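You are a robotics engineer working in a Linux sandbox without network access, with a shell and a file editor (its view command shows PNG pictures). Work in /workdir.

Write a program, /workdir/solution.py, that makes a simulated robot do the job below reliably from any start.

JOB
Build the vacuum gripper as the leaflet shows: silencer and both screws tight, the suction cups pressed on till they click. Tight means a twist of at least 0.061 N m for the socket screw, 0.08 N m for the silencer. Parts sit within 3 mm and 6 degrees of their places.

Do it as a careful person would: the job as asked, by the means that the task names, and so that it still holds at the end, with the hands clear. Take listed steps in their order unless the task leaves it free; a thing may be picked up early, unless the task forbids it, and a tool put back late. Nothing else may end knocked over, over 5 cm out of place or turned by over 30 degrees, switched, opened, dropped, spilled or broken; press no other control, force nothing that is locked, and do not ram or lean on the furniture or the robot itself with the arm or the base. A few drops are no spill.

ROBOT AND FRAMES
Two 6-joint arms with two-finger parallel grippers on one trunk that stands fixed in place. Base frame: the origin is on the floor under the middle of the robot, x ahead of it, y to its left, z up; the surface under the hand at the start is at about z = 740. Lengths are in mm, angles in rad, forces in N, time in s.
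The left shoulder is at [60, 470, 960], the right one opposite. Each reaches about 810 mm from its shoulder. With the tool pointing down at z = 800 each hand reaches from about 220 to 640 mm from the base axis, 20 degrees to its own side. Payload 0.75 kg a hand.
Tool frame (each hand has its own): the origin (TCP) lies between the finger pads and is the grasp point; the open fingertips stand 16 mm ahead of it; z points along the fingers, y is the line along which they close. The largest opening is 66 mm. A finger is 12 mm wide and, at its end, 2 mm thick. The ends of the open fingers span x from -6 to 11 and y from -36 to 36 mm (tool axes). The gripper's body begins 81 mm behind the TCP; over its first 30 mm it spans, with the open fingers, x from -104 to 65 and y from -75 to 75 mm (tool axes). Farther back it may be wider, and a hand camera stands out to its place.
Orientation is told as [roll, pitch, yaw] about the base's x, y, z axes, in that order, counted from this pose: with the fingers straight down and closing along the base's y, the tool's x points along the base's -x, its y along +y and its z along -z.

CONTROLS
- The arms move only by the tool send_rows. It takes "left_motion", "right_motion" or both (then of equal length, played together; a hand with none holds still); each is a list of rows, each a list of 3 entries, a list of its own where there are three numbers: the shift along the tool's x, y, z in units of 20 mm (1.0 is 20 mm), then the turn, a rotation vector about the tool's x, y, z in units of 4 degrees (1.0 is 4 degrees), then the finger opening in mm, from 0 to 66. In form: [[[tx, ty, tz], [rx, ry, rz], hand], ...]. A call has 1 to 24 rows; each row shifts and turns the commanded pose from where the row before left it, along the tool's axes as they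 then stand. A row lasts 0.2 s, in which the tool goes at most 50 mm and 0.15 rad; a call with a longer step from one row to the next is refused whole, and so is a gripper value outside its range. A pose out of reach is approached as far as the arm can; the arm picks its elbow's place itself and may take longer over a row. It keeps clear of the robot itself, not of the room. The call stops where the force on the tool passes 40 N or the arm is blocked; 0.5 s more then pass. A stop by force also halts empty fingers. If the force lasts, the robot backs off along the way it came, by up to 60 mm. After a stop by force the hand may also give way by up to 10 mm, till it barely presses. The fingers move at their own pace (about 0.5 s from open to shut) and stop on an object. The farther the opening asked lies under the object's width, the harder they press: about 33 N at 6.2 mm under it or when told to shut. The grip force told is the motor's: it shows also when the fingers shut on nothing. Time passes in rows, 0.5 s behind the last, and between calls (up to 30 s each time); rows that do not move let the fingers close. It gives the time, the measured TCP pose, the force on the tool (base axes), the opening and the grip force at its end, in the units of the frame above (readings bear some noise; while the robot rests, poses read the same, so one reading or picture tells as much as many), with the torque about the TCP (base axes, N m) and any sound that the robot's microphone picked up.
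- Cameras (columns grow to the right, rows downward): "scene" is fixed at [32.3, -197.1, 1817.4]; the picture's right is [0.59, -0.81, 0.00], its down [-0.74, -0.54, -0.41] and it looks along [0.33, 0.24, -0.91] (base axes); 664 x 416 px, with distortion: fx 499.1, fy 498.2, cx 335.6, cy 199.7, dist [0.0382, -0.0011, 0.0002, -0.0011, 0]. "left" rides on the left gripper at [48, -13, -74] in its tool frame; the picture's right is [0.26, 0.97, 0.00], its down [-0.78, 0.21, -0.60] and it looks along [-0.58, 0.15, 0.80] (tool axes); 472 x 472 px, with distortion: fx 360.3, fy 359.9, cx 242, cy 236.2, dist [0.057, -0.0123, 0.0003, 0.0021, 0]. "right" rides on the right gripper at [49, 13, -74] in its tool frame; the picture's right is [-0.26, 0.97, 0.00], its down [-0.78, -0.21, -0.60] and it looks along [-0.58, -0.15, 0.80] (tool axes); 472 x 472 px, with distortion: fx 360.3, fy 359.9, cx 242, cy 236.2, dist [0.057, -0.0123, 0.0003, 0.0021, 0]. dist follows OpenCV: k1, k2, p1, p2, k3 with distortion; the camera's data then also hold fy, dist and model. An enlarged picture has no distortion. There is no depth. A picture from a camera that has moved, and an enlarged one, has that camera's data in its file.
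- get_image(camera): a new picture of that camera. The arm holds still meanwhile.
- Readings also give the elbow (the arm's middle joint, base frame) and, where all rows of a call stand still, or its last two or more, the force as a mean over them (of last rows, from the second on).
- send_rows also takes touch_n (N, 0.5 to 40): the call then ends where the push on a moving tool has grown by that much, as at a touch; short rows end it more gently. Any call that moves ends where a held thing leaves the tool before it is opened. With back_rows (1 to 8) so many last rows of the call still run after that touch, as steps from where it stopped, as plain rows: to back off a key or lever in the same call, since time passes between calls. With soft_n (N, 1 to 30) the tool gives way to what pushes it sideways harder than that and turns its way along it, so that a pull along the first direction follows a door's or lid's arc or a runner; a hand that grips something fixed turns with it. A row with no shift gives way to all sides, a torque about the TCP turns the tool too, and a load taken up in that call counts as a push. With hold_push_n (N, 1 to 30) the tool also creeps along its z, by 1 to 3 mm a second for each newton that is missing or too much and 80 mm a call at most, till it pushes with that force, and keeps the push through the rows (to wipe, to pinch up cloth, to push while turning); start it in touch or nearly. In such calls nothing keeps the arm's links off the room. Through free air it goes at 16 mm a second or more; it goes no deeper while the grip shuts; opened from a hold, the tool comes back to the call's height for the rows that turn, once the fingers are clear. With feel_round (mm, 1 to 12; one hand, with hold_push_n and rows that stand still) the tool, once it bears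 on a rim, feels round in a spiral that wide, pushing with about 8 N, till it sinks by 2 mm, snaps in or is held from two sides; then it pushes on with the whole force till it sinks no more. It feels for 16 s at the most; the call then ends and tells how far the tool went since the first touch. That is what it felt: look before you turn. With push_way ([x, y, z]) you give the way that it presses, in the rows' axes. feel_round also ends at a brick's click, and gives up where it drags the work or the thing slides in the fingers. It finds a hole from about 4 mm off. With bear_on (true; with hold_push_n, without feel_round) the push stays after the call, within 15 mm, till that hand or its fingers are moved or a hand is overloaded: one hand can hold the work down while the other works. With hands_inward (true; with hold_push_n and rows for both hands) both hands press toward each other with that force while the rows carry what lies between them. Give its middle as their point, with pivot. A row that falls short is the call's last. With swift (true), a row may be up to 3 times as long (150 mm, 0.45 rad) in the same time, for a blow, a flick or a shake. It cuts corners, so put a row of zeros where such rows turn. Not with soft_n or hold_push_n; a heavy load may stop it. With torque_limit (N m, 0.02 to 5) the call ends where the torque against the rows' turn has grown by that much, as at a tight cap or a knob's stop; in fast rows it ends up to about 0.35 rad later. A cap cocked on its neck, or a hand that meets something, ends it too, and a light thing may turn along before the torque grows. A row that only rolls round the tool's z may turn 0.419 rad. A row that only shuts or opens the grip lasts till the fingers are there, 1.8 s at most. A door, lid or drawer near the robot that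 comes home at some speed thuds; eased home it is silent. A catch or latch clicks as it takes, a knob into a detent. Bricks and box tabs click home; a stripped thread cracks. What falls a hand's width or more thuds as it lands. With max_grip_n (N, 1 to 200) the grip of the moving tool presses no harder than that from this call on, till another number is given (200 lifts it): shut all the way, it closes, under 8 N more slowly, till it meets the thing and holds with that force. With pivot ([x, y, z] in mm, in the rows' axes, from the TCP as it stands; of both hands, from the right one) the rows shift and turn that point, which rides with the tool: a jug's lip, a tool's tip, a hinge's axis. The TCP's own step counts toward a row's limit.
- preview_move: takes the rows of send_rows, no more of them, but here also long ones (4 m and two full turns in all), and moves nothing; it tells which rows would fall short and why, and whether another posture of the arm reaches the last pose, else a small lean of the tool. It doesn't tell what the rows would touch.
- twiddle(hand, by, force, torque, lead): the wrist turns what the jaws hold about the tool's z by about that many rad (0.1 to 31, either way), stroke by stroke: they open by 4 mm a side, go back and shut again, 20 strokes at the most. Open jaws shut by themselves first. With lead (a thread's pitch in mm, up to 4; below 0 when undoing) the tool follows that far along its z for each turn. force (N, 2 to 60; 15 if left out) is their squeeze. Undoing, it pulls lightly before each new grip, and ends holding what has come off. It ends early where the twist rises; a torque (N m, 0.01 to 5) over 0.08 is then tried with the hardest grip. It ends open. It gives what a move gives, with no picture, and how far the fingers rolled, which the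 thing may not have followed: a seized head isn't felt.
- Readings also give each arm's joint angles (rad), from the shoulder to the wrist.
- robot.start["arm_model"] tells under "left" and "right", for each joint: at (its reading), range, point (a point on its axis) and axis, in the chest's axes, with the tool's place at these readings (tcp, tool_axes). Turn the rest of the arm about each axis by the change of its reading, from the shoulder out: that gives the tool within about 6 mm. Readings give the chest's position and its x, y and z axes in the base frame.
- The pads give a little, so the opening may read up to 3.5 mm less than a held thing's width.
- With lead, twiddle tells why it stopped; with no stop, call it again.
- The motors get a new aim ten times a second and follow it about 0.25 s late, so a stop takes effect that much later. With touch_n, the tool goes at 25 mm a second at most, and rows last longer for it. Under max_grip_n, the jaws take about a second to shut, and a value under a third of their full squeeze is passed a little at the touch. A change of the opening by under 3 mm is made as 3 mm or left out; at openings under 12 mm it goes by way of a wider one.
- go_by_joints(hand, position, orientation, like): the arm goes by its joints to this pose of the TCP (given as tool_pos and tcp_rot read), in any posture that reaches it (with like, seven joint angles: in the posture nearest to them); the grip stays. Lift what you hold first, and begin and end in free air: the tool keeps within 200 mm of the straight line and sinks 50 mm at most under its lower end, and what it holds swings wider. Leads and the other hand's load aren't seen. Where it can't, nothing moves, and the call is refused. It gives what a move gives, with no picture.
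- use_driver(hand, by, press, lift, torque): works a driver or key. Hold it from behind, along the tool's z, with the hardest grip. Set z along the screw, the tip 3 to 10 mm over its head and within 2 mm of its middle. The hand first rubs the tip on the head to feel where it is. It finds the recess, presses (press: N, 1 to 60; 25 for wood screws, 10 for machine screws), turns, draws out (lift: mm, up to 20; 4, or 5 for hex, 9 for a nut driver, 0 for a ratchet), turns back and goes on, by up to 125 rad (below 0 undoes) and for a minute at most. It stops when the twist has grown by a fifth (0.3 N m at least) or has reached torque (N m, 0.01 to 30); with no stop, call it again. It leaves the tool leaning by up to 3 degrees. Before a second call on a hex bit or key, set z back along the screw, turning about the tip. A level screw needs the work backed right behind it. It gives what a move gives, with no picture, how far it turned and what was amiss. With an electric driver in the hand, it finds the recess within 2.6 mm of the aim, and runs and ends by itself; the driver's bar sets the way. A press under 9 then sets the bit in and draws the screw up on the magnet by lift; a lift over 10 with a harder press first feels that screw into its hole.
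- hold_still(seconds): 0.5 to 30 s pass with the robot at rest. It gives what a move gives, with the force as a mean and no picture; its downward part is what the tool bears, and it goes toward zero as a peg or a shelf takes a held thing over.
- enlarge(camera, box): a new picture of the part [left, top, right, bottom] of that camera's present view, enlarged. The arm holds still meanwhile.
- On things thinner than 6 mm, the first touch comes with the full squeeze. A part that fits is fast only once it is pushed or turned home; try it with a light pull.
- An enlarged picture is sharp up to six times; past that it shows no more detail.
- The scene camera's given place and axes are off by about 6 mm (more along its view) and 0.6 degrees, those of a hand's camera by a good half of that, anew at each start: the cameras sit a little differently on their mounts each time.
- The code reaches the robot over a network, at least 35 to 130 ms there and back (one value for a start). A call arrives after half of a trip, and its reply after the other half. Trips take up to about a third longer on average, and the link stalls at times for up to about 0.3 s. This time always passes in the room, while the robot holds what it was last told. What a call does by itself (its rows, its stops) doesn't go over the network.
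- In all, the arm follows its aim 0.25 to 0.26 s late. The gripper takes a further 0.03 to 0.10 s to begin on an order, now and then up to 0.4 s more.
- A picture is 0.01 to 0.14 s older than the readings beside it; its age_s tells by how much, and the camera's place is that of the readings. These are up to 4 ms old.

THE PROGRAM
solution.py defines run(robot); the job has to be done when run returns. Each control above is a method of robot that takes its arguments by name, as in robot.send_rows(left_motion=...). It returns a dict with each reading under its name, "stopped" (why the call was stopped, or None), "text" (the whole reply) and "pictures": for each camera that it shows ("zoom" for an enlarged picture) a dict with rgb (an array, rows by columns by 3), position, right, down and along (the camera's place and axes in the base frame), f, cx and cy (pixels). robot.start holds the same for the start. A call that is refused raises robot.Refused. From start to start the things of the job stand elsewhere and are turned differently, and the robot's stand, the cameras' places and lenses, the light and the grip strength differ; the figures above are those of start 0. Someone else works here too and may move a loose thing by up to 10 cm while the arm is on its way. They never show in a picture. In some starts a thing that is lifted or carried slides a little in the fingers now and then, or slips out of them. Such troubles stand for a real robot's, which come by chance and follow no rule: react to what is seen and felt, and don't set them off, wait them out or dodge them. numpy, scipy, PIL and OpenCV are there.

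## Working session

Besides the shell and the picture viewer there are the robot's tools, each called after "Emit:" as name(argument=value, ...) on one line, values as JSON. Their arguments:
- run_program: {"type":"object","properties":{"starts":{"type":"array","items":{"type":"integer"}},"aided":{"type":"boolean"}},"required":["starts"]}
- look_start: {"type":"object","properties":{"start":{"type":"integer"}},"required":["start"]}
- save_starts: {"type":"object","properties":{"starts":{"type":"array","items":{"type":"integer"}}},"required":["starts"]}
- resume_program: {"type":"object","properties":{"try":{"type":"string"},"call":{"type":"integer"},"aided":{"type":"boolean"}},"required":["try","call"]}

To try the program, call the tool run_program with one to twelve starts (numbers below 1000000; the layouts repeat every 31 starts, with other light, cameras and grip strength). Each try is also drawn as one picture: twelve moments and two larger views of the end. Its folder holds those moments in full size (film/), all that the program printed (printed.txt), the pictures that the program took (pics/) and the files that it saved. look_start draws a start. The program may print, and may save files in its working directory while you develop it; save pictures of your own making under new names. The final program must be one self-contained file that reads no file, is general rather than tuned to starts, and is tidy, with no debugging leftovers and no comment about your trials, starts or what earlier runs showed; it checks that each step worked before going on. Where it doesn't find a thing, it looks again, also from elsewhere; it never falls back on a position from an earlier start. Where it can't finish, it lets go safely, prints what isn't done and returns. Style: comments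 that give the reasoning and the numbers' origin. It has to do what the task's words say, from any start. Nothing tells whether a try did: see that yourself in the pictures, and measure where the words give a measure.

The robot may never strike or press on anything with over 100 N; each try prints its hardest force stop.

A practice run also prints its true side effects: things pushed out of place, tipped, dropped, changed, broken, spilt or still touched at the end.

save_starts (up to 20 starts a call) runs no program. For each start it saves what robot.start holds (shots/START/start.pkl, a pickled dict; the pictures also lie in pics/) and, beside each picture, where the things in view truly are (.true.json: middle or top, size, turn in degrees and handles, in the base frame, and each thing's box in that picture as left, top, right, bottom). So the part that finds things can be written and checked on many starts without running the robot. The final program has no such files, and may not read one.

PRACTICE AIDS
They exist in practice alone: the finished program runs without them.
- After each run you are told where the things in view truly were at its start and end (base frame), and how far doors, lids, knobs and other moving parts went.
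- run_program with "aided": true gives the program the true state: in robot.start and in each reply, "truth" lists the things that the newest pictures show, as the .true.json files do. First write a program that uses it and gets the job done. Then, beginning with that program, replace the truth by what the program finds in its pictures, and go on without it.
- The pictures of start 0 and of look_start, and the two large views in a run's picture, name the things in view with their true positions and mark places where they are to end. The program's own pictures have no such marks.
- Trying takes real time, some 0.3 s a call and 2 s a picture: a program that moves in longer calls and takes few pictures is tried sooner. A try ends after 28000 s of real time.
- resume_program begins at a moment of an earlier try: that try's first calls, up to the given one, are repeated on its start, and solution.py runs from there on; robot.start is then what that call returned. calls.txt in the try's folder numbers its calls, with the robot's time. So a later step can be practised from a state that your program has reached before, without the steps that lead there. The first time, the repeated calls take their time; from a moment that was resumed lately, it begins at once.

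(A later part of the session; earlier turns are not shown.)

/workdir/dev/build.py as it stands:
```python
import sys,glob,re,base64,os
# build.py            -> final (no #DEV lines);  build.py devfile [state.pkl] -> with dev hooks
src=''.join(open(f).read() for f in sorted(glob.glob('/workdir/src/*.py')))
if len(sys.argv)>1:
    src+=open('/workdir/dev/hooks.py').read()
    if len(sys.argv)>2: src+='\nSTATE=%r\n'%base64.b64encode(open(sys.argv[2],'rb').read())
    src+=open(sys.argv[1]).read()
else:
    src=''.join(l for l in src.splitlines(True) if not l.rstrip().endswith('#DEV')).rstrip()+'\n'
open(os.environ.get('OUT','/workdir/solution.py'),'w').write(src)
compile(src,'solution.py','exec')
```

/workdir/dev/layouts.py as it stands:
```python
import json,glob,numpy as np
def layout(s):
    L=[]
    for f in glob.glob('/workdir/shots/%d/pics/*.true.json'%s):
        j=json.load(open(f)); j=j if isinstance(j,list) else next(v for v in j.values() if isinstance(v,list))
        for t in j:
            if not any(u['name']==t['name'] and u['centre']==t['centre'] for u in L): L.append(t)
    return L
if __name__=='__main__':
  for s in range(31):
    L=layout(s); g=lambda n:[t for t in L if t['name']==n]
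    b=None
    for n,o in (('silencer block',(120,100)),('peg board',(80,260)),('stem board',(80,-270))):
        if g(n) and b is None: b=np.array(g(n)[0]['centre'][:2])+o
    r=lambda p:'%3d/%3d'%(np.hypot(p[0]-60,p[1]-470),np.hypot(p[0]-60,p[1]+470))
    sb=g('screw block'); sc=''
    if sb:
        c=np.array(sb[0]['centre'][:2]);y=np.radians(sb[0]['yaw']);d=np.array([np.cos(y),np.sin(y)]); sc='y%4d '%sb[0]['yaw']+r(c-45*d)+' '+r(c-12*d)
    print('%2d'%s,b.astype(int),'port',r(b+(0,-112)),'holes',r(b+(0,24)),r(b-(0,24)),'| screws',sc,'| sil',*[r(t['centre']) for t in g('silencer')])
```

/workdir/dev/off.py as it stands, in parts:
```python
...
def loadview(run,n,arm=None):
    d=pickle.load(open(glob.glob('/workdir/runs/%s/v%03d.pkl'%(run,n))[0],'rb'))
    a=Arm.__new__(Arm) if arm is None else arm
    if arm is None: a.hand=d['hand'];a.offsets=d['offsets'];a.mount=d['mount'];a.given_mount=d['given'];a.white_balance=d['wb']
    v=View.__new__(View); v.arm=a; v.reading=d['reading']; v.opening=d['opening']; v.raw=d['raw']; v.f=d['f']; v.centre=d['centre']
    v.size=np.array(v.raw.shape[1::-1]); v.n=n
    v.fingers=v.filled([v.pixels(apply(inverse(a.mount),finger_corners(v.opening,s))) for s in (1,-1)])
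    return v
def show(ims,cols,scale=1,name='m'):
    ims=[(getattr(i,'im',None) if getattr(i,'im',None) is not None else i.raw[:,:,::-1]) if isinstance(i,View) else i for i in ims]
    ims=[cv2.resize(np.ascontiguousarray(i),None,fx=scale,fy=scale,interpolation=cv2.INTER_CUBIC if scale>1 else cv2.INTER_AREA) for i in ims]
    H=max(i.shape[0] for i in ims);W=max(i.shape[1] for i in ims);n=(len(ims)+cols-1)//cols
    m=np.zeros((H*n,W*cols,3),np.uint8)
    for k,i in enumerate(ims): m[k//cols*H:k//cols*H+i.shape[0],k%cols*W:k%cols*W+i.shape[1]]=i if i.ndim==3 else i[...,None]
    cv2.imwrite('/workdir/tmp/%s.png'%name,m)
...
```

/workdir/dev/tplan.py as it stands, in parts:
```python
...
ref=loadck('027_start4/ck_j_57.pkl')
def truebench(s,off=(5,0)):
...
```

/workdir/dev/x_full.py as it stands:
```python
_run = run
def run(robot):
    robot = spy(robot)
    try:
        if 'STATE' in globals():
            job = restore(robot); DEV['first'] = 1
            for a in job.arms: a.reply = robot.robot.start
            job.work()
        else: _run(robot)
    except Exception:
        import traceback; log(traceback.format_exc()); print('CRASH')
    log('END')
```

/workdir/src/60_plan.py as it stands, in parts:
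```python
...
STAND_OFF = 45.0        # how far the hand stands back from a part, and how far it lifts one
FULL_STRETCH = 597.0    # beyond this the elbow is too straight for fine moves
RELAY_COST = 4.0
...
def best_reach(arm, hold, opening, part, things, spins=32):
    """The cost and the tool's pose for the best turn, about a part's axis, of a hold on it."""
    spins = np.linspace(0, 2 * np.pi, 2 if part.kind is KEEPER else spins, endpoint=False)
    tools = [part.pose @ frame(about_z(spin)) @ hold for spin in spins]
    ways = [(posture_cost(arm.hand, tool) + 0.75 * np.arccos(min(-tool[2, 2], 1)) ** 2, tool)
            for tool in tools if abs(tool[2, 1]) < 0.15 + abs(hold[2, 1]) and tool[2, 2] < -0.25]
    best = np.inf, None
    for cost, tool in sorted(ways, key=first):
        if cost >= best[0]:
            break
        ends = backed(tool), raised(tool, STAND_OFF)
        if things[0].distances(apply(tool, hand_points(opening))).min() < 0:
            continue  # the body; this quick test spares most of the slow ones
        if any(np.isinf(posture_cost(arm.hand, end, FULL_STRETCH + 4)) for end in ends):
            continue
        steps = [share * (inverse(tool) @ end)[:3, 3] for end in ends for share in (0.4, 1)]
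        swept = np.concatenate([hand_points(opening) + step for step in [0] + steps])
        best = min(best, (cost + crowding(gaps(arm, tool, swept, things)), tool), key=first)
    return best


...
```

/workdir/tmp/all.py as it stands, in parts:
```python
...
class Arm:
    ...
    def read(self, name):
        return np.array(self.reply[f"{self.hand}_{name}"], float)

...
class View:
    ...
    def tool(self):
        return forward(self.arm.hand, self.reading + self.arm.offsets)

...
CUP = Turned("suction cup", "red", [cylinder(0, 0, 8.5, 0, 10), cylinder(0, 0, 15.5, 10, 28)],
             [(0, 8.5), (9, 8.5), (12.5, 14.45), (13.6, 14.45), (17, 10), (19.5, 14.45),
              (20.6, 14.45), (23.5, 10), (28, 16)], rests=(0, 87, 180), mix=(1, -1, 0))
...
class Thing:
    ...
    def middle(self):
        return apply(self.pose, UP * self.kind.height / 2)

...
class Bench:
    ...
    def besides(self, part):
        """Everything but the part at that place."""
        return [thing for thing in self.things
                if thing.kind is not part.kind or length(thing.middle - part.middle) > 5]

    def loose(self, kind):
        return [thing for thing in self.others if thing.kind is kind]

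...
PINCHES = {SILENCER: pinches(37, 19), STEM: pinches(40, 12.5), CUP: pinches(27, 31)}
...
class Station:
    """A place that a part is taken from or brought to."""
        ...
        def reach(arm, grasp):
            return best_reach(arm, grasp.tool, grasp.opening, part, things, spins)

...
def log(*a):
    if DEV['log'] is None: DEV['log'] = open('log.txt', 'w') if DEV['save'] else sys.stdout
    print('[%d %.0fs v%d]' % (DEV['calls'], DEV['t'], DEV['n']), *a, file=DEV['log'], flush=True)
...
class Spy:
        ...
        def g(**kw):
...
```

```bash
cd /workdir; cat > tmp/t25.py <<'EOF'
import sys
sys.argv=['x']
exec(open('/workdir/dev/tplan.py').read().split("if __name__")[0])
for off in ((-5,0),(0,0),(5,0),(8,-5)):
  b=truebench(30,off); a=ref.arms[0]
  p=max(b.loose(CUP),key=lambda t:t.middle[0]); th=b.besides(p); out=[]
  for FULL_STRETCH in (597,600,602):
    S=Station(p,th,spins=256)
    out.append(min((S.reach(a,g)[0],round(g.tool[2,1],2)) for g in PINCHES[CUP] if .6<-g.tool[2,2]<.9))
  print(off,p.middle,out)
EOF
OMP_NUM_THREADS=1 python3 tmp/t25.py
```

```text
(-5, 0) [635.  66. 754.] [(np.float64(3.512369996656686), np.float64(0.0)), (np.float64(3.512369996656686), np.float64(0.0)), (np.float64(3.512369996656686), np.float64(0.0))]
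(0, 0) [640.  66. 754.] [(np.float64(5.375765957493551), np.float64(0.0)), (np.float64(5.375765957493551), np.float64(0.0)), (np.float64(5.375765957493551), np.float64(0.0))]
(5, 0) [645.  66. 754.] [(inf, np.float64(-0.43)), (inf, np.float64(-0.43)), (inf, np.float64(-0.43))]
(8, -5) [648.  61. 754.] [(inf, np.float64(-0.43)), (inf, np.float64(-0.43)), (inf, np.float64(-0.43))]
```

```bash
cd /workdir; sed -i 's/^FULL_STRETCH = 597.0 /FULL_STRETCH = 600.0 /; s/FULL_STRETCH + 4/FULL_STRETCH + 2/' src/60_plan.py; export OMP_NUM_THREADS=1; sed -i 's/in (597,600,602)/in (600,)/' tmp/t25.py; python3 tmp/t25.py > tmp/a.txt & python3 dev/build.py dev/x_full.py; python3 dev/names.py | head -3; python3 dev/fake.py '029_start30/ck_j_57.pkl' 2>&1 | grep -v Trying | cut -c1-120 | head -30; wait; cat tmp/a.txt
```

```text
undefined STATE in restore
unused: ['time']
unknown attrs: ['BytesIO', 'Pickler', 'SPREAD', 'Unpickler', '__dict__', '__module__', 'b64decode', 'decompress', 'enlarge', 'exc_info', 'format_exc', 'getvalue', 'send_rows', 'stdout', 'suppress', 'write']
[57 0s v26] MOVE silencer right [616.   6. 760.] -> [549.  38. 808.]  w 19 cost 4.3 pick 48/583 [ 0.2  0.4 -0.2] put 48/
[72 98s v31] tighten left lean 0.50 half 0.65 cost 9.7
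[179 279s v32] MOVE stem left [480. 106. 766.] -> [583.  98. 812.]  w 12.5 cost 1.3 pick 24/497 [-0.5  0.7  1.1] put 24/
[195 299s v37] MOVE stem left [624. 535. 765.] -> [515.  98. 812.]  w 12.5 cost 0.6 pick 16/516 [ 0.1  0.8 -0.4] put 16/
[211 321s v42] MOVE stem left [519. 232. 766.] -> [583. 202. 812.]  w 12.5 cost 2.4 pick 24/485 [ 0.5  0.9 -1.6] put 24/
[227 343s v47] MOVE stem left [601. 488. 766.] -> [515. 202. 812.]  w 12.5 cost 0.4 pick 0/545 [-0.   1.1 -0. ] put 0/53
[243 363s v52] MOVE keeper left [596. 372. 756.] -> [549. 150. 808.]  w 30 cost 2.9 pick 16/546 [0.3 1.2 1.4] put 16/557
[262 388s v57] MOVE screw right [599. -97. 763.] -> [430. 140. 744.] RELAY w 8.5 cost 24.2 pick 40/551 [-0.8  0.7 -1.8] 
[279 421s v60] MOVE screw left [429. 138. 744.] -> [549. 174. 804.]  w 8.5 cost 10.1 pick 55/482 [-1.1  1.2  2.3] put 32
[297 451s v64] MOVE screw right [ 597. -130.  763.] -> [430. 140. 744.] RELAY w 8.5 cost 24.3 pick 40/549 [-0.8  0.9 -1.
[314 484s v67] MOVE screw left [429. 138. 744.] -> [549. 126. 804.]  w 8.5 cost 10.1 pick 55/482 [-1.1  1.2  2.3] put 32
[332 513s v71] tighten left lean 0.02 half 1.20 cost 3.5
[592 826s v72] tighten left lean 0.06 half 1.20 cost 6.0
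[851 1135s v73] MOVE suction cup right [ 431. -160.  762.] -> [515.  98. 844.]  w 30 cost 3.0 pick 48/527 [-0.8  1.4 -0.
[869 1167s v78] MOVE suction cup left [437. -36. 754.] -> [583. 202. 844.]  w 30 cost 0.7 pick 24/550 [ 0.   0.7 -0.1] p
[886 1193s v83] MOVE suction cup left [424. 247. 754.] -> [515. 202. 844.]  w 30 cost 0.3 pick 0/430 [-0.   0.8 -0. ] pu
[902 1212s v88] TROUBLE there is no way to bring a suction cup to its place
[958 1284s v114] TROUBLE no suction cup is to be seen
[1012 1351s v140] TROUBLE no suction cup is to be seen
[1066 1417s v166] TROUBLE no suction cup is to be seen
[1120 1484s v192] TROUBLE no suction cup is to be seen
[1174 1551s v218] TROUBLE no suction cup is to be seen
[1228 1617s v244] TROUBLE no suction cup is to be seen
[1282 1685s v270] TROUBLE no suction cup is to be seen
[1336 1751s v296] TROUBLE no suction cup is to be seen
[1390 1817s v322] TROUBLE no suction cup is to be seen
[1444 1885s v348] TROUBLE no suction cup is to be seen
[1498 1952s v374] TROUBLE no suction cup is to be seen
done 1951.6999999999994 1498
(-5, 0) [635.  66. 754.] [(np.float64(3.512369996656686), np.float64(0.0))]
(0, 0) [640.  66. 754.] [(np.float64(5.375765957493551), np.float64(0.0))]
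(5, 0) [645.  66. 754.] [(inf, np.float64(-0.43))]
(8, -5) [648.  61. 754.] [(inf, np.float64(-0.43))]
```

```bash
cd /workdir; sed -i 's/^FULL_STRETCH = 600.0 /FULL_STRETCH = 597.0 /; s/FULL_STRETCH + 2/FULL_STRETCH + 3/' src/60_plan.py; python3 dev/build.py dev/x_full.py; python3 dev/names.py | head -1
```

```text
undefined STATE in restore
```

Emit:
run_program(starts=[34,37,47,49,51,54,56,57,60,46,55,61], aided=true)

```text
start 34: the program ran to its end; ended at 983 s after 657 calls; force stops 0; side effects: none; picture: runs/030_start34/film.png
truly, at the start (base frame, mm): brass stem middle [395.0, -65.0, 766.0], turned 21.0 degrees; brass stem middle [424.0, -237.0, 766.0], turned -104.0 degrees; brass stem middle [317.0, 174.0, 766.0], turned -109.0 degrees; keeper middle [428.0, 135.0, 756.0], turned -73.0 degrees; suction cup middle [362.0, -493.0, 754.0], turned -1.0 degrees; suction cup middle [460.0, -104.0, 754.0], turned 35.0 degrees; suction cup middle [300.0, -281.0, 754.0], turned -128.0 degrees; suction cup middle [406.0, -294.0, 754.0], turned -128.0 degrees; socket screw middle [448.0, -398.0, 763.0], turned -86.0 degrees; socket screw middle [450.0, -431.0, 763.0], turned -86.0 degrees; silencer middle [225.0, -501.0, 761.0], turned 168.0 degrees; hex driver middle [453.0, -482.0, 807.0], turned -86.0 degrees; stem board middle [260.0, 120.0, 751.0], turned -90.0 degrees; screw block middle [451.0, -443.0, 755.0], turned -86.0 degrees; peg board middle [260.0, -410.0, 747.0], turned -90.0 degrees; leaflet middle [621.0, -134.0, 873.0], turned -93.0 degrees
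truly, at the end (base frame, mm): brass stem middle [379.0, -202.0, 812.0], turned -11.0 degrees; brass stem middle [379.0, -98.0, 812.0], turned -34.0 degrees; brass stem middle [311.0, -202.0, 812.0], turned -140.0 degrees; brass stem middle [311.0, -98.0, 812.0], turned 169.0 degrees; keeper middle [345.0, -151.0, 809.0], turned -90.0 degrees; suction cup middle [379.0, -98.0, 844.0], turned 78.0 degrees; suction cup middle [311.0, -98.0, 844.0], turned 58.0 degrees; suction cup middle [311.0, -202.0, 844.0], turned -126.0 degrees; suction cup middle [379.0, -202.0, 844.0], turned -108.0 degrees; socket screw middle [345.0, -126.0, 799.0], turned -11.0 degrees; socket screw middle [345.0, -174.0, 799.0], turned 41.0 degrees; silencer middle [345.0, -262.0, 806.0], turned -163.0 degrees; hex driver middle [454.0, -481.0, 807.0], turned -86.0 degrees; screw block middle [451.0, -443.0, 755.0], turned -86.0 degrees; peg board middle [260.0, -410.0, 747.0], turned -90.0 degrees; silencer block middle [220.0, -250.0, 747.0], turned -90.0 degrees
The vacuum gripper is built.

start 37: the program ran to its end; ended at 1758 s after 1023 calls; force stops 0; side effects: none; picture: runs/030_start37/film.png
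truly, at the start (base frame, mm): brass stem middle [237.0, 218.0, 766.0], turned -92.0 degrees; brass stem middle [222.0, 66.0, 766.0], turned -120.0 degrees; brass stem middle [298.0, -23.0, 766.0], turned -79.0 degrees; brass stem middle [358.0, 58.0, 766.0], turned -22.0 degrees; keeper middle [491.0, 92.0, 756.0], turned -110.0 degrees; suction cup middle [328.0, -132.0, 754.0], turned 29.0 degrees; suction cup middle [387.0, -370.0, 754.0], turned -110.0 degrees; suction cup middle [519.0, -128.0, 754.0], turned -167.0 degrees; suction cup middle [336.0, -223.0, 762.0], turned 56.0 degrees; socket screw middle [488.0, -304.0, 763.0], turned -99.0 degrees; socket screw middle [482.0, -336.0, 763.0], turned -99.0 degrees; silencer middle [274.0, -97.0, 761.0], turned -95.0 degrees; hex driver middle [473.0, -386.0, 807.0], turned -99.0 degrees; peg board middle [313.0, -260.0, 747.0], turned -93.0 degrees; silencer block middle [270.0, -150.0, 747.0], turned -90.0 degrees; stem board middle [310.0, 220.0, 751.0], turned -90.0 degrees
truly, at the end (base frame, mm): brass stem middle [429.0, -102.0, 812.0], turned 161.0 degrees; brass stem middle [361.0, -102.0, 812.0], turned -34.0 degrees; brass stem middle [429.0, 2.0, 812.0], turned -2.0 degrees; keeper middle [395.0, -49.0, 809.0], turned -90.0 degrees; suction cup middle [328.0, -132.0, 754.0], turned 29.0 degrees; suction cup middle [387.0, -370.0, 754.0], turned -110.0 degrees; suction cup middle [519.0, -128.0, 754.0], turned -167.0 degrees; suction cup middle [336.0, -223.0, 762.0], turned 56.0 degrees; socket screw middle [488.0, -304.0, 763.0], turned -99.0 degrees; socket screw middle [529.0, -37.0, 759.0], turned 42.0 degrees; silencer middle [395.0, -162.0, 806.0], turned -123.0 degrees; hex driver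 middle [474.0, -386.0, 807.0], turned -99.0 degrees; screw block middle [480.0, -348.0, 755.0], turned -99.0 degrees; peg board middle [313.0, -260.0, 747.0], turned -93.0 degrees; stem board middle [310.0, 220.0, 751.0], turned -90.0 degrees; silencer block middle [270.0, -150.0, 747.0], turned -90.0 degrees
Trying anew: the screw sits askew in the fingers.
Looking again: the screw is not where it was seen.
Trying anew: the fingers missed the screw.
Trying anew: the fingers missed the screw.
Trying anew: the fingers missed the screw.
Trying anew: the fingers missed the screw.
Trying anew: the fingers missed the screw.
Trying anew: the fingers missed the screw.
Trying anew: the fingers missed the screw.
Trying anew: the fingers missed the screw.
Trying anew: the fingers missed the screw.
Trying anew: the fingers missed the screw.
Not done: fit a screw, tighten a screw, fit a screw, tighten a screw, fit a suction cup, fit a suction cup, fit a suction cup, fit a suction cup.

start 47: the program ran to its end; ended at 919 s after 635 calls; force stops 0; side effects: none; picture: runs/030_start47/film.png
truly, at the start (base frame, mm): brass stem middle [403.0, -39.0, 766.0], turned 176.0 degrees; brass stem middle [619.0, 35.0, 766.0], turned 89.0 degrees; brass stem middle [337.0, -46.0, 766.0], turned -48.0 degrees; brass stem middle [376.0, 13.0, 766.0], turned 8.0 degrees; keeper middle [556.0, 173.0, 756.0], turned -79.0 degrees; suction cup middle [458.0, -463.0, 754.0], turned -88.0 degrees; suction cup middle [379.0, -318.0, 762.0], turned 78.0 degrees; suction cup middle [412.0, -261.0, 754.0], turned 34.0 degrees; suction cup middle [503.0, 24.0, 754.0], turned -84.0 degrees; socket screw middle [536.0, -241.0, 763.0], turned -81.0 degrees; socket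 screw middle [542.0, -274.0, 763.0], turned -81.0 degrees; silencer middle [602.0, -122.0, 761.0], turned -97.0 degrees; hex driver middle [549.0, -324.0, 807.0], turned -81.0 degrees; peg board middle [410.0, -360.0, 747.0], turned -90.0 degrees; stem board middle [410.0, 170.0, 751.0], turned -90.0 degrees; screw block middle [544.0, -286.0, 755.0], turned -81.0 degrees
truly, at the end (base frame, mm): brass stem middle [529.0, -152.0, 812.0], turned -171.0 degrees; brass stem middle [461.0, -48.0, 812.0], turned 107.0 degrees; brass stem middle [461.0, -152.0, 812.0], turned -71.0 degrees; brass stem middle [529.0, -48.0, 812.0], turned 15.0 degrees; keeper middle [495.0, -101.0, 809.0], turned -90.0 degrees; suction cup middle [529.0, -48.0, 844.0], turned 105.0 degrees; suction cup middle [461.0, -152.0, 844.0], turned 89.0 degrees; suction cup middle [529.0, -152.0, 844.0], turned -11.0 degrees; suction cup middle [461.0, -48.0, 844.0], turned -63.0 degrees; socket screw middle [495.0, -124.0, 799.0], turned -23.0 degrees; silencer middle [495.0, -212.0, 806.0], turned -180.0 degrees; hex driver middle [550.0, -323.0, 807.0], turned -81.0 degrees; peg board middle [410.0, -360.0, 747.0], turned -90.0 degrees; screw block middle [544.0, -286.0, 755.0], turned -81.0 degrees; silencer block middle [370.0, -200.0, 747.0], turned -90.0 degrees; stem board middle [410.0, 170.0, 751.0], turned -90.0 degrees
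The vacuum gripper is built.

start 49: the program ran to its end; ended at 892 s after 614 calls; force stops 0; side effects: none; picture: runs/030_start49/film.png
truly, at the start (base frame, mm): brass stem middle [492.0, 8.0, 766.0], turned -12.0 degrees; brass stem middle [434.0, -21.0, 766.0], turned 135.0 degrees; brass stem middle [237.0, -103.0, 766.0], turned -27.0 degrees; brass stem middle [440.0, 247.0, 766.0], turned -84.0 degrees; keeper middle [410.0, 98.0, 756.0], turned -92.0 degrees; suction cup middle [504.0, -169.0, 754.0], turned -92.0 degrees; suction cup middle [381.0, -34.0, 754.0], turned 158.0 degrees; suction cup middle [589.0, -377.0, 754.0], turned -61.0 degrees; suction cup middle [524.0, -303.0, 754.0], turned -46.0 degrees; socket screw middle [448.0, -321.0, 763.0], turned -100.0 degrees; socket screw middle [442.0, -354.0, 763.0], turned -100.0 degrees; silencer middle [267.0, -29.0, 761.0], turned -22.0 degrees; stem board middle [310.0, 120.0, 751.0], turned -90.0 degrees; keeper rest middle [410.0, 98.0, 746.0], turned -92.0 degrees; silencer block middle [270.0, -250.0, 747.0], turned -90.0 degrees; hex driver middle [432.0, -403.0, 807.0], turned -100.0 degrees
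truly, at the end (base frame, mm): brass stem middle [429.0, -98.0, 812.0], turned 22.0 degrees; brass stem middle [429.0, -202.0, 812.0], turned 115.0 degrees; brass stem middle [361.0, -202.0, 812.0], turned 16.0 degrees; brass stem middle [361.0, -98.0, 812.0], turned 62.0 degrees; keeper middle [395.0, -150.0, 809.0], turned -90.0 degrees; suction cup middle [429.0, -202.0, 844.0], turned -80.0 degrees; suction cup middle [429.0, -98.0, 844.0], turned -79.0 degrees; suction cup middle [361.0, -98.0, 844.0], turned -27.0 degrees; suction cup middle [361.0, -202.0, 844.0], turned 21.0 degrees; socket screw middle [395.0, -126.0, 799.0], turned 20.0 degrees; silencer middle [395.0, -262.0, 806.0], turned -56.0 degrees; hex driver middle [433.0, -403.0, 807.0], turned -101.0 degrees; peg board middle [310.0, -410.0, 747.0], turned -90.0 degrees; screw block middle [440.0, -366.0, 755.0], turned -100.0 degrees; silencer block middle [270.0, -250.0, 747.0], turned -90.0 degrees; stem board middle [310.0, 120.0, 751.0], turned -90.0 degrees
The vacuum gripper is built.

start 51: the program ran to its end; ended at 918 s after 622 calls; force stops 0; side effects: none; picture: runs/030_start51/film.png
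truly, at the start (base frame, mm): brass stem middle [268.0, 312.0, 766.0], turned -161.0 degrees; brass stem middle [502.0, -49.0, 766.0], turned -95.0 degrees; brass stem middle [254.0, -6.0, 766.0], turned -102.0 degrees; brass stem middle [478.0, 12.0, 766.0], turned -105.0 degrees; keeper middle [422.0, 127.0, 756.0], turned -97.0 degrees; suction cup middle [479.0, -234.0, 754.0], turned 102.0 degrees; suction cup middle [339.0, -250.0, 754.0], turned 106.0 degrees; suction cup middle [511.0, -367.0, 754.0], turned -51.0 degrees; suction cup middle [474.0, -157.0, 754.0], turned 7.0 degrees; socket screw middle [422.0, -340.0, 763.0], turned -85.0 degrees; socket screw middle [425.0, -373.0, 763.0], turned -85.0 degrees; silencer middle [280.0, -69.0, 761.0], turned 101.0 degrees; hex driver middle [428.0, -424.0, 807.0], turned -85.0 degrees; stem board middle [310.0, 170.0, 751.0], turned -90.0 degrees; screw block middle [426.0, -385.0, 755.0], turned -85.0 degrees; silencer block middle [270.0, -200.0, 747.0], turned -90.0 degrees
truly, at the end (base frame, mm): brass stem middle [361.0, -152.0, 812.0], turned 54.0 degrees; brass stem middle [429.0, -152.0, 812.0], turned -124.0 degrees; brass stem middle [429.0, -48.0, 812.0], turned -117.0 degrees; keeper middle [395.0, -101.0, 809.0], turned -90.0 degrees; suction cup middle [361.0, -152.0, 844.0], turned 148.0 degrees; suction cup middle [429.0, -152.0, 844.0], turned 119.0 degrees; suction cup middle [361.0, -48.0, 844.0], turned -28.0 degrees; suction cup middle [429.0, -48.0, 844.0], turned -117.0 degrees; socket screw middle [395.0, -124.0, 799.0], turned 13.0 degrees; silencer middle [395.0, -212.0, 806.0], turned 78.0 degrees; hex driver middle [428.0, -424.0, 807.0], turned -85.0 degrees; screw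 block middle [426.0, -385.0, 755.0], turned -85.0 degrees; peg board middle [310.0, -360.0, 747.0], turned -90.0 degrees; silencer block middle [270.0, -200.0, 747.0], turned -90.0 degrees; stem board middle [310.0, 170.0, 751.0], turned -90.0 degrees; keeper rest middle [423.0, 127.0, 746.0], turned -97.0 degrees
The vacuum gripper is built.

start 54: the program ran to its end; ended at 949 s after 675 calls; force stops 0; side effects: none; picture: runs/030_start54/film.png
truly, at the start (base frame, mm): brass stem middle [532.0, 105.0, 766.0], turned -65.0 degrees; brass stem middle [409.0, 250.0, 766.0], turned -61.0 degrees; brass stem middle [547.0, 339.0, 766.0], turned -25.0 degrees; brass stem middle [243.0, 133.0, 766.0], turned 124.0 degrees; keeper middle [437.0, 138.0, 756.0], turned -103.0 degrees; suction cup middle [499.0, -106.0, 754.0], turned -139.0 degrees; suction cup middle [514.0, -165.0, 754.0], turned 13.0 degrees; suction cup middle [335.0, -140.0, 754.0], turned -141.0 degrees; suction cup middle [491.0, -39.0, 754.0], turned -145.0 degrees; socket screw middle [474.0, -279.0, 763.0], turned -105.0 degrees; socket screw middle [466.0, -311.0, 763.0], turned -105.0 degrees; silencer middle [390.0, -173.0, 761.0], turned 94.0 degrees; stem board middle [310.0, 270.0, 751.0], turned -90.0 degrees; hex driver middle [452.0, -360.0, 807.0], turned -105.0 degrees; silencer block middle [270.0, -100.0, 747.0], turned -90.0 degrees; peg board middle [310.0, -260.0, 747.0], turned -90.0 degrees
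truly, at the end (base frame, mm): brass stem middle [429.0, -52.0, 812.0], turned -101.0 degrees; brass stem middle [429.0, 52.0, 812.0], turned -101.0 degrees; brass stem middle [361.0, -52.0, 812.0], turned -96.0 degrees; brass stem middle [361.0, 52.0, 812.0], turned 155.0 degrees; keeper middle [395.0, -1.0, 809.0], turned -90.0 degrees; suction cup middle [361.0, 52.0, 844.0], turned -161.0 degrees; suction cup middle [429.0, -52.0, 844.0], turned 1.0 degrees; suction cup middle [361.0, -52.0, 844.0], turned -92.0 degrees; suction cup middle [429.0, 52.0, 844.0], turned 125.0 degrees; socket screw middle [395.0, -24.0, 799.0], turned -40.0 degrees; socket screw middle [395.0, 24.0, 799.0], turned -11.0 degrees; silencer middle [395.0, -112.0, 806.0], turned 67.0 degrees; hex driver middle [453.0, -359.0, 807.0], turned -105.0 degrees; screw block middle [463.0, -322.0, 755.0], turned -105.0 degrees; stem board middle [310.0, 270.0, 751.0], turned -90.0 degrees; peg board middle [310.0, -260.0, 747.0], turned -90.0 degrees
The vacuum gripper is built.

start 56: the program ran to its end; ended at 962 s after 715 calls; force stops 0; side effects: none; picture: runs/030_start56/film.png
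truly, at the start (base frame, mm): brass stem middle [561.0, 219.0, 766.0], turned -58.0 degrees; brass stem middle [295.0, 82.0, 766.0], turned 138.0 degrees; brass stem middle [316.0, -69.0, 766.0], turned 165.0 degrees; brass stem middle [546.0, -197.0, 766.0], turned -115.0 degrees; keeper middle [519.0, 112.0, 756.0], turned -81.0 degrees; suction cup middle [348.0, 12.0, 754.0], turned -166.0 degrees; suction cup middle [390.0, -186.0, 754.0], turned 161.0 degrees; suction cup middle [387.0, -424.0, 754.0], turned 62.0 degrees; suction cup middle [554.0, -262.0, 754.0], turned 85.0 degrees; socket screw middle [468.0, -304.0, 763.0], turned -86.0 degrees; socket screw middle [471.0, -337.0, 763.0], turned -86.0 degrees; silencer middle [290.0, 124.0, 761.0], turned 126.0 degrees; hex driver middle [474.0, -387.0, 807.0], turned -86.0 degrees; stem board middle [360.0, 220.0, 751.0], turned -90.0 degrees; silencer block middle [320.0, -150.0, 747.0], turned -90.0 degrees; keeper rest middle [519.0, 112.0, 746.0], turned -81.0 degrees
truly, at the end (base frame, mm): brass stem middle [411.0, 2.0, 812.0], turned -98.0 degrees; brass stem middle [479.0, 2.0, 812.0], turned 124.0 degrees; brass stem middle [411.0, -102.0, 812.0], turned 152.0 degrees; brass stem middle [479.0, -103.0, 812.0], turned -101.0 degrees; keeper middle [445.0, -51.0, 809.0], turned -90.0 degrees; suction cup middle [479.0, 2.0, 844.0], turned 173.0 degrees; suction cup middle [479.0, -103.0, 844.0], turned 171.0 degrees; suction cup middle [411.0, -102.0, 844.0], turned 129.0 degrees; socket screw middle [445.0, -74.0, 799.0], turned -35.0 degrees; silencer middle [445.0, -162.0, 806.0], turned 35.0 degrees; hex driver middle [474.0, -387.0, 807.0], turned -86.0 degrees; screw block middle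 [472.0, -349.0, 755.0], turned -86.0 degrees; peg board middle [360.0, -310.0, 747.0], turned -90.0 degrees; stem board middle [360.0, 220.0, 751.0], turned -90.0 degrees; silencer block middle [320.0, -150.0, 747.0], turned -90.0 degrees
The vacuum gripper is built.

start 57: the program ran to its end; ended at 941 s after 668 calls; force stops 0; side effects: none; picture: runs/030_start57/film.png
truly, at the start (base frame, mm): brass stem middle [296.0, -187.0, 766.0], turned 45.0 degrees; brass stem middle [402.0, -247.0, 766.0], turned -130.0 degrees; brass stem middle [354.0, -193.0, 766.0], turned 65.0 degrees; brass stem middle [281.0, 126.0, 766.0], turned 41.0 degrees; keeper middle [500.0, 118.0, 756.0], turned -104.0 degrees; suction cup middle [374.0, -340.0, 754.0], turned 77.0 degrees; suction cup middle [570.0, -453.0, 754.0], turned 110.0 degrees; suction cup middle [305.0, -502.0, 762.0], turned 30.0 degrees; suction cup middle [294.0, -350.0, 754.0], turned -67.0 degrees; socket screw middle [472.0, -389.0, 763.0], turned -78.0 degrees; socket screw middle [479.0, -421.0, 763.0], turned -78.0 degrees; silencer middle [491.0, -321.0, 761.0], turned -156.0 degrees; stem board middle [360.0, 120.0, 751.0], turned -90.0 degrees; hex driver middle [489.0, -471.0, 807.0], turned -78.0 degrees; keeper rest middle [500.0, 118.0, 746.0], turned -104.0 degrees; peg board middle [352.0, -454.0, 747.0], turned -99.0 degrees
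truly, at the end (base frame, mm): brass stem middle [411.0, -98.0, 812.0], turned 35.0 degrees; brass stem middle [411.0, -202.0, 812.0], turned 123.0 degrees; brass stem middle [479.0, -202.0, 812.0], turned 102.0 degrees; brass stem middle [479.0, -98.0, 812.0], turned 29.0 degrees; keeper middle [445.0, -151.0, 809.0], turned -90.0 degrees; suction cup middle [411.0, -98.0, 844.0], turned 99.0 degrees; suction cup middle [479.0, -202.0, 844.0], turned 133.0 degrees; suction cup middle [479.0, -98.0, 844.0], turned -49.0 degrees; suction cup middle [411.0, -202.0, 844.0], turned -79.0 degrees; silencer middle [445.0, -262.0, 806.0], turned -160.0 degrees; hex driver middle [489.0, -470.0, 807.0], turned -78.0 degrees; peg board middle [353.0, -453.0, 747.0], turned -99.0 degrees; screw block middle [482.0, -433.0, 755.0], turned -78.0 degrees; silencer block middle [320.0, -250.0, 747.0], turned -90.0 degrees; stem board middle [360.0, 120.0, 751.0], turned -90.0 degrees
The vacuum gripper is built.

start 60: the program ran to its end; ended at 926 s after 645 calls; force stops 0; side effects: none; picture: runs/030_start60/film.png
truly, at the start (base frame, mm): brass stem middle [415.0, 283.0, 766.0], turned -22.0 degrees; brass stem middle [367.0, 309.0, 766.0], turned -176.0 degrees; brass stem middle [256.0, 32.0, 766.0], turned -18.0 degrees; keeper middle [447.0, 147.0, 756.0], turned -123.0 degrees; suction cup middle [243.0, -351.0, 762.0], turned -165.0 degrees; suction cup middle [481.0, 13.0, 754.0], turned 78.0 degrees; suction cup middle [328.0, -476.0, 754.0], turned 148.0 degrees; suction cup middle [516.0, -213.0, 754.0], turned 42.0 degrees; socket screw middle [427.0, -372.0, 763.0], turned -87.0 degrees; socket screw middle [429.0, -405.0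, 763.0], turned -87.0 degrees; silencer middle [316.0, -130.0, 761.0], turned -137.0 degrees; stem board middle [310.0, 170.0, 751.0], turned -90.0 degrees; silencer block middle [270.0, -200.0, 747.0], turned -90.0 degrees; peg board middle [304.0, -344.0, 747.0], turned -99.0 degrees; hex driver middle [432.0, -456.0, 807.0], turned -87.0 degrees; screw block middle [430.0, -417.0, 755.0], turned -87.0 degrees
truly, at the end (base frame, mm): brass stem middle [361.0, -48.0, 812.0], turned 11.0 degrees; brass stem middle [429.0, -48.0, 812.0], turned -37.0 degrees; keeper middle [394.0, -100.0, 809.0], turned -90.0 degrees; suction cup middle [361.0, -152.0, 844.0], turned -143.0 degrees; suction cup middle [361.0, -48.0, 844.0], turned 89.0 degrees; suction cup middle [429.0, -152.0, 844.0], turned -144.0 degrees; suction cup middle [429.0, -48.0, 844.0], turned 54.0 degrees; socket screw middle [395.0, -124.0, 799.0], turned 20.0 degrees; silencer middle [395.0, -212.0, 806.0], turned -120.0 degrees; hex driver middle [432.0, -456.0, 807.0], turned -87.0 degrees; screw block middle [430.0, -417.0, 755.0], turned -87.0 degrees; peg board middle [303.0, -343.0, 747.0], turned -100.0 degrees; silencer block middle [270.0, -200.0, 747.0], turned -90.0 degrees; stem board middle [310.0, 170.0, 751.0], turned -90.0 degrees; keeper rest middle [448.0, 146.0, 746.0], turned -123.0 degrees
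The vacuum gripper is built.

start 46: the program ran to its end; ended at 1635 s after 1005 calls; force stops 0; side effects: none; picture: runs/030_start46/film.png
truly, at the start (base frame, mm): brass stem middle [486.0, 134.0, 766.0], turned -102.0 degrees; brass stem middle [446.0, 97.0, 766.0], turned 57.0 degrees; brass stem middle [672.0, 177.0, 766.0], turned -101.0 degrees; brass stem middle [362.0, 319.0, 766.0], turned -44.0 degrees; keeper middle [577.0, 288.0, 756.0], turned -108.0 degrees; suction cup middle [395.0, -352.0, 754.0], turned 25.0 degrees; suction cup middle [453.0, 42.0, 754.0], turned 88.0 degrees; suction cup middle [478.0, -216.0, 762.0], turned -114.0 degrees; suction cup middle [683.0, -148.0, 754.0], turned 54.0 degrees; socket screw middle [575.0, -195.0, 763.0], turned -89.0 degrees; socket screw middle [576.0, -228.0, 763.0], turned -89.0 degrees; silencer middle [420.0, 187.0, 761.0], turned 82.0 degrees; silencer block middle [420.0, -50.0, 747.0], turned -90.0 degrees; stem board middle [460.0, 320.0, 751.0], turned -90.0 degrees; peg board middle [461.0, -177.0, 747.0], turned -82.0 degrees; hex driver middle [577.0, -279.0, 807.0], turned -89.0 degrees
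truly, at the end (base frame, mm): brass stem middle [511.0, 102.0, 812.0], turned -79.0 degrees; brass stem middle [511.0, -2.0, 812.0], turned 11.0 degrees; brass stem middle [579.0, -2.0, 812.0], turned -101.0 degrees; brass stem middle [579.0, 102.0, 812.0], turned 155.0 degrees; keeper middle [545.0, 50.0, 809.0], turned -90.0 degrees; suction cup middle [511.0, 102.0, 844.0], turned -177.0 degrees; suction cup middle [579.0, 102.0, 844.0], turned 65.0 degrees; suction cup middle [511.0, -2.0, 844.0], turned -13.0 degrees; suction cup middle [579.0, -2.0, 844.0], turned 89.0 degrees; silencer middle [545.0, -62.0, 806.0], turned -19.0 degrees; stem board middle [460.0, 320.0, 751.0], turned -90.0 degrees; hex driver middle [577.0, -278.0, 806.0], turned -88.0 degrees; keeper rest middle [577.0, 289.0, 746.0], turned -109.0 degrees; peg board middle [462.0, -176.0, 747.0], turned -81.0 degrees; screw block middle [576.0, -240.0, 755.0], turned -88.0 degrees
The vacuum gripper is built.

start 55: the program ran to its end; ended at 1265 s after 813 calls; force stops 0; side effects: none; picture: runs/030_start55/film.png
truly, at the start (base frame, mm): brass stem middle [578.0, 229.0, 766.0], turned -166.0 degrees; brass stem middle [574.0, -59.0, 766.0], turned -60.0 degrees; brass stem middle [524.0, -58.0, 766.0], turned -162.0 degrees; brass stem middle [415.0, -129.0, 766.0], turned 104.0 degrees; keeper middle [598.0, 64.0, 756.0], turned -89.0 degrees; suction cup middle [448.0, -186.0, 754.0], turned -64.0 degrees; suction cup middle [500.0, -278.0, 754.0], turned -1.0 degrees; suction cup middle [369.0, -341.0, 754.0], turned 76.0 degrees; suction cup middle [442.0, -311.0, 754.0], turned 126.0 degrees; socket screw middle [659.0, -380.0, 763.0],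 turned -110.0 degrees; socket screw middle [647.0, -411.0, 763.0], turned -110.0 degrees; silencer middle [625.0, -316.0, 761.0], turned -115.0 degrees; silencer block middle [420.0, -250.0, 747.0], turned -90.0 degrees; peg board middle [460.0, -410.0, 747.0], turned -90.0 degrees; stem board middle [460.0, 120.0, 751.0], turned -90.0 degrees; hex driver middle [629.0, -458.0, 807.0], turned -110.0 degrees
truly, at the end (base frame, mm): brass stem middle [511.0, -98.0, 812.0], turned -101.0 degrees; brass stem middle [579.0, -202.0, 812.0], turned 11.0 degrees; brass stem middle [579.0, -98.0, 812.0], turned -147.0 degrees; brass stem middle [511.0, -202.0, 812.0], turned 100.0 degrees; keeper middle [544.0, -150.0, 809.0], turned -90.0 degrees; suction cup middle [579.0, -202.0, 844.0], turned -40.0 degrees; suction cup middle [511.0, -202.0, 844.0], turned 105.0 degrees; socket screw middle [545.0, -174.0, 799.0], turned -141.0 degrees; silencer middle [545.0, -262.0, 806.0], turned -118.0 degrees; peg board middle [460.0, -410.0, 747.0], turned -90.0 degrees; hex driver middle [630.0, -458.0, 807.0], turned -110.0 degrees; silencer block middle [420.0, -250.0, 747.0], turned -90.0 degrees; screw block middle [643.0, -422.0, 755.0], turned -110.0 degrees
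The vacuum gripper is built.

start 61: the program ran to its end; ended at 1910 s after 1165 calls; force stops 0; side effects: none; picture: runs/030_start61/film.png
truly, at the start (base frame, mm): brass stem middle [476.0, 106.0, 766.0], turned 2.0 degrees; brass stem middle [619.0, 532.0, 766.0], turned -102.0 degrees; brass stem middle [597.0, 486.0, 766.0], turned 89.0 degrees; brass stem middle [515.0, 232.0, 766.0], turned -177.0 degrees; keeper middle [594.0, 370.0, 756.0], turned -99.0 degrees; suction cup middle [432.0, -35.0, 754.0], turned -57.0 degrees; suction cup middle [420.0, 247.0, 754.0], turned -16.0 degrees; suction cup middle [640.0, 66.0, 754.0], turned -156.0 degrees; suction cup middle [426.0, -160.0, 762.0], turned -54.0 degrees; socket screw middle [595.0, -97.0, 763.0], turned -93.0 degrees; socket screw middle [593.0, -130.0, 763.0], turned -93.0 degrees; silencer middle [612.0, 7.0, 761.0], turned 105.0 degrees; peg board middle [427.0, -141.0, 747.0], turned -90.0 degrees; silencer block middle [420.0, 50.0, 747.0], turned -90.0 degrees; stem board middle [460.0, 420.0, 751.0], turned -90.0 degrees; hex driver middle [589.0, -180.0, 807.0], turned -93.0 degrees
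truly, at the end (base frame, mm): brass stem middle [579.0, 202.0, 812.0], turned -20.0 degrees; brass stem middle [511.0, 97.0, 812.0], turned -124.0 degrees; brass stem middle [511.0, 202.0, 812.0], turned 56.0 degrees; brass stem middle [579.0, 98.0, 812.0], turned -121.0 degrees; keeper middle [545.0, 149.0, 809.0], turned -90.0 degrees; suction cup middle [579.0, 202.0, 844.0], turned -52.0 degrees; suction cup middle [511.0, 202.0, 844.0], turned -17.0 degrees; suction cup middle [640.0, 66.0, 754.0], turned -156.0 degrees; suction cup middle [511.0, 97.0, 844.0], turned 70.0 degrees; socket screw middle [545.0, 126.0, 799.0], turned 162.0 degrees; silencer middle [545.0, 38.0, 806.0], turned 68.0 degrees; silencer block middle [420.0, 50.0, 747.0], turned -90.0 degrees; hex driver middle [590.0, -180.0, 807.0], turned -93.0 degrees; peg board middle [426.0, -141.0, 747.0], turned -90.0 degrees
Looking again: something has been moved.
Trying anew: there is no way to bring a suction cup to its place.
Trying anew: there is no way to bring a suction cup to its place.
Trying anew: there is no way to bring a suction cup to its place.
Trying anew: there is no way to bring a suction cup to its place.
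Trying anew: there is no way to bring a suction cup to its place.
Trying anew: there is no way to bring a suction cup to its place.
Trying anew: there is no way to bring a suction cup to its place.
CRASH
```

```bash
cd /workdir; n=$(grep -n "MOVE screw" runs/030_start37/log.txt | head -1 | cut -d: -f1); sed -n "$((n)),$((n+70))p" runs/030_start37/log.txt | grep -v "suction\|board\|block\|leaflet\|checkpoint" | cut -c1-190
```

```text
[273 408s v59] MOVE screw right [ 482. -340.  763.] -> [398. -29. 804.]  w 8.5 cost 2.5 pick 8/455 [-0.1  1.   2.2] put 8/534 [ 0.   1.1 -0.1]
[277 423s v61] sight [-0.29 -0.29  0.01] [-1.21 -2.83 -7.04  0.  ] 23 0.68 1.00 [ 482. -336.  763.] t0 y-99.0
[278 425s v61] at grasp [ 0.59  0.23 -0.25]
[279 426s v61] width 7.0 32.4 [ 1.67  0.15 -0.49]
[283 436s v62] hold [-0.4  0.2 -0.1] 0deg 22 0.71 [397.1 -27.2 852.4] [394. -25. 851.] t1 y56.0
[283 436s v62] hold [5.4 0.4 9.1] 9deg 31 0.58 [396.2 -28.4 842.3] [394. -25. 851.] t1 y56.0
[284 436s v63] body [-0.13  1.23  0.06] 79 1.00
[288 441s v63] hover [ 0.77 -0.35  3.67]
[289 442s v63]   sink 2 [1.22 1.69 1.03] [ 3.1  5.1 12.2] 7.0
[290 443s v63]   sink 2 [1.32 1.99 0.92] [ 3.5  4.4 13.3] 7.0
[291 445s v63]   sink 5 [0.72 2.2  0.72] [ 3.8  4.9 14.9] 7.0
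[297 451s v63] hover [ 0.25 -0.91  3.24]
[298 452s v63]   sink 2 [-0.1   0.4   0.74] [-2.3 -2.8  7.1] 7.0
[299 453s v63]   sink 2 [-0.    0.5   0.73] [-2.8 -3.   6.7] 7.0
[300 455s v63]   sink 5 [0.71 1.7  0.42] [ 3.2  3.9 12.8] 7.0
[302 457s v64] hold [ 0.4 -0.9 -0.3] 0deg 17 0.52 [398.5 -29.2 854.9] [395. -28. 855.] t9 y56.0
[302 457s v64] hold [ 5.2 -0.9 -2.1] 29deg 32 0.78 [400.8 -25.9 853.8] [395. -28. 855.] t9 y56.0
[302 457s v64] PUT BACK the screw sits askew in the fingers
[304 460s v65] hold [ 0.1 -0.  -0.2] -0deg 37 0.88 [400.9 -26.7 881.6] [394. -28. 882.] t9 y56.0
[306 463s v66] hold [ 0.   0.1 -0.1] -0deg 36 0.88 [533.3 -37.2 784.3] [527. -37. 784.] t1 y42.0
[314 472s v66] hover [0.76 0.64 5.07]
[315 473s v66]   sink 2 [ 0.7   0.59 -0.25] [6.1 6.1 9. ] 7.0
[316 474s v66]   sink 2 [ 0.7   0.6  -0.15] [1.4 1.7 8.2] 7.0
[319 478s v66] TROUBLE the screw sits askew in the fingers
[375 554s v92]   candidate screw [ 401.27 -148.06  759.02] -1.0 0.3116357819850831
[375 554s v92]   candidate screw [402.41  -7.26 743.47] 0.052335956242943966 0.26925738556521556
[375 554s v92]   candidate screw [528.33 -40.99 759.03] -1.0 0.2387460165768008
[375 554s v92]   candidate screw [ 407.52 -113.47  743.44] 0.052335956242943966 0.3278052820661735
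[375 554s v92]   candidate screw [398.88  -8.1  743.52] 0.052335956242943966 0.26100902639944734
[375 554s v92]   candidate screw [350.86 -56.98 743.57] 0.052335956242943966 0.23840800450677674
[375 554s v92]   candidate screw [530.26 -39.07 759.03] -1.0 0.3515188093994507
[375 554s v92]   candidate screw [354.59 -52.19 743.44] 0.052335956242943966 0.34571997784631714
[375 554s v92]   candidate screw [353.51 -51.85 743.64] 0.052335956242943966 0.3151075886470901
[375 554s v92]   candidate screw [ 397.63 -153.75  743.46] 0.052335956242943966 0.2764804687713427
[375 554s v92]   candidate screw [354.3  -59.68 743.47] 0.052335956242943966 0.30050867026168004
[375 554s v92]   candidate screw [530.37 -37.35 759.05] -1.0 0.2735905201900993
[375 554s v92]   candidate screw [ 409.79 -178.22  743.44] 0.052335956242943966 0.28495120279590613
[375 554s v92]   candidate screw [ 485.92 -183.94  743.53] 0.052335956242943966 0.12634837694621914
[375 554s v92]   candidate screw [531.92 -43.3  758.92] -1.0 0.4985252700308458
[375 554s v92]   candidate screw [536.71 -52.6  759.02] -1.0 0.08705236172843385
[375 554s v92]   candidate screw [347.03 -89.66 759.02] -1.0 0.03829088544681151
[375 554s v92]   candidate screw [ 423.27 -175.39  758.96] -1.0 0.16459480380954156
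[375 554s v92]   candidate screw [ 396.42 -214.57  743.52] 0.052335956242943966 0.0
[375 554s v92]   candidate screw [ 195.32 -547.19  758.98] -1.0 0.2686288453313139
[375 554s v92]   candidate screw [ 357.13 -120.29  820.62] -1.0 0.26463184248622756
[375 554s v92]   candidate screw [ 195.4  -567.47  758.97] -1.0 0.24934243270863626
[375 554s v92]   candidate screw [ 421.88 -224.69  743.51] 0.052335956242943966 0.0
[375 554s v92]   candidate screw [528.35 -40.9  759.03] -1.0 0.24050618660779288
[375 554s v92]   candidate screw [ 359.09 -142.44  743.54] 0.052335956242943966 0.01061031577738783
[375 554s v92]   candidate screw [528.33 -40.97 759.03] -1.0 0.2377507476285489
[375 554s v92]   candidate screw [192.45 558.17 758.97] -1.0 0.35039917304004425
[375 554s v92]   candidate screw [ 195.41 -149.14  743.51] 0.052335956242943966 0.39163995872956225
[375 554s v92]   candidate screw [191.99 594.49 743.48] 0.052335956242943966 0.290495631611356
[375 554s v92]   candidate screw [ 189.66 -611.62  743.51] 0.052335956242943966 0.3065780034143217
[375 554s v92]   candidate screw [441.33 -23.44 820.5 ] -1.0 0.2584756724433904
[375 554s v92]   candidate screw [194.33 615.92 743.52] 0.052335956242943966 0.32187090643841654
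[375 554s v92]   candidate screw [530.38 -37.35 759.05] -1.0 0.2760976596253179
[375 554s v92]   candidate screw [528.34 -40.91 759.03] -1.0 0.2410630095849748
```

```bash
cd /workdir; cat > tmp/t26.py <<'EOF'
exec(open('/workdir/dev/off.py').read())
import re
V=[]
for n in (62,64,65):
    v=loadview('030_start37',n); V.append(v)
v.im=cv2.imread('/workdir/runs/030_start37/o065.jpg')
for r in ('030_start34','030_start47','030_start49','030_start51','030_start46','030_start55','029_start4','029_start28','029_start5'):
    L=open('/workdir/runs/%s/log.txt'%r).read(); m=re.search(r'MOVE screw.*?v(\d+)\] hold',L,re.S); V.append(loadview(r,int(m[1])))
show(V,4,.68)
import collections
for kind in ('silencer','stem','keeper','screw','suction'):
    c=collections.Counter(); E=[]
    for f in glob.glob('/workdir/runs/0[23][089]_start*/log.txt'):
        for seg in open(f).read().split('] MOVE ')[1:]:
            if seg.startswith(kind) and 'RELAY' not in seg.split('\n')[0]:
                seg=seg.split('checkpoint')[0]; c[seg.count('] hover')]+=1
                for m in re.finditer(r'hover \[(.*?)\]\n(?:.*>.*\n)?.*sink \d+ \[(.*?)\]',seg): E.append(np.r_[np.array(m[1].split(),float),np.array(m[2].split(),float)])
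    E=np.array(E); print(kind,sorted(c.items()),'hover sd',E[:,:2].std(0),'sink mean',E[:,3:].mean(0),'sd',E[:,3:].std(0),'total rms %.2f'%np.sqrt(((E[:,:2]+E[:,3:5])**2).sum(1).mean()))
EOF
python3 tmp/t26.py
```

```text
silencer [(1, 33), (2, 1), (3, 2)] hover sd [0.36 0.39] sink mean [-0.43 -0.01 -2.45] sd [0.58 0.6  1.18] total rms 1.02
stem [(0, 3), (1, 132), (2, 3), (3, 2), (4, 2)] hover sd [0.39 0.43] sink mean [-0.24  0.17 -3.23] sd [0.5  0.6  1.89] total rms 0.75
keeper [(0, 1), (1, 33)] hover sd [0.41 0.35] sink mean [-1.13  0.95 -6.21] sd [0.65 1.16 1.35] total rms 2.01
screw [(0, 12), (1, 58), (2, 5), (3, 1)] hover sd [0.4  0.41] sink mean [-0.67 -0.5  -4.19] sd [0.87 0.9  2.19] total rms 1.43
suction [(0, 11), (1, 114), (2, 3)] hover sd [0.39 0.35] sink mean [-0.29 -0.13 -2.94] sd [0.57 0.52 1.44] total rms 0.82
```

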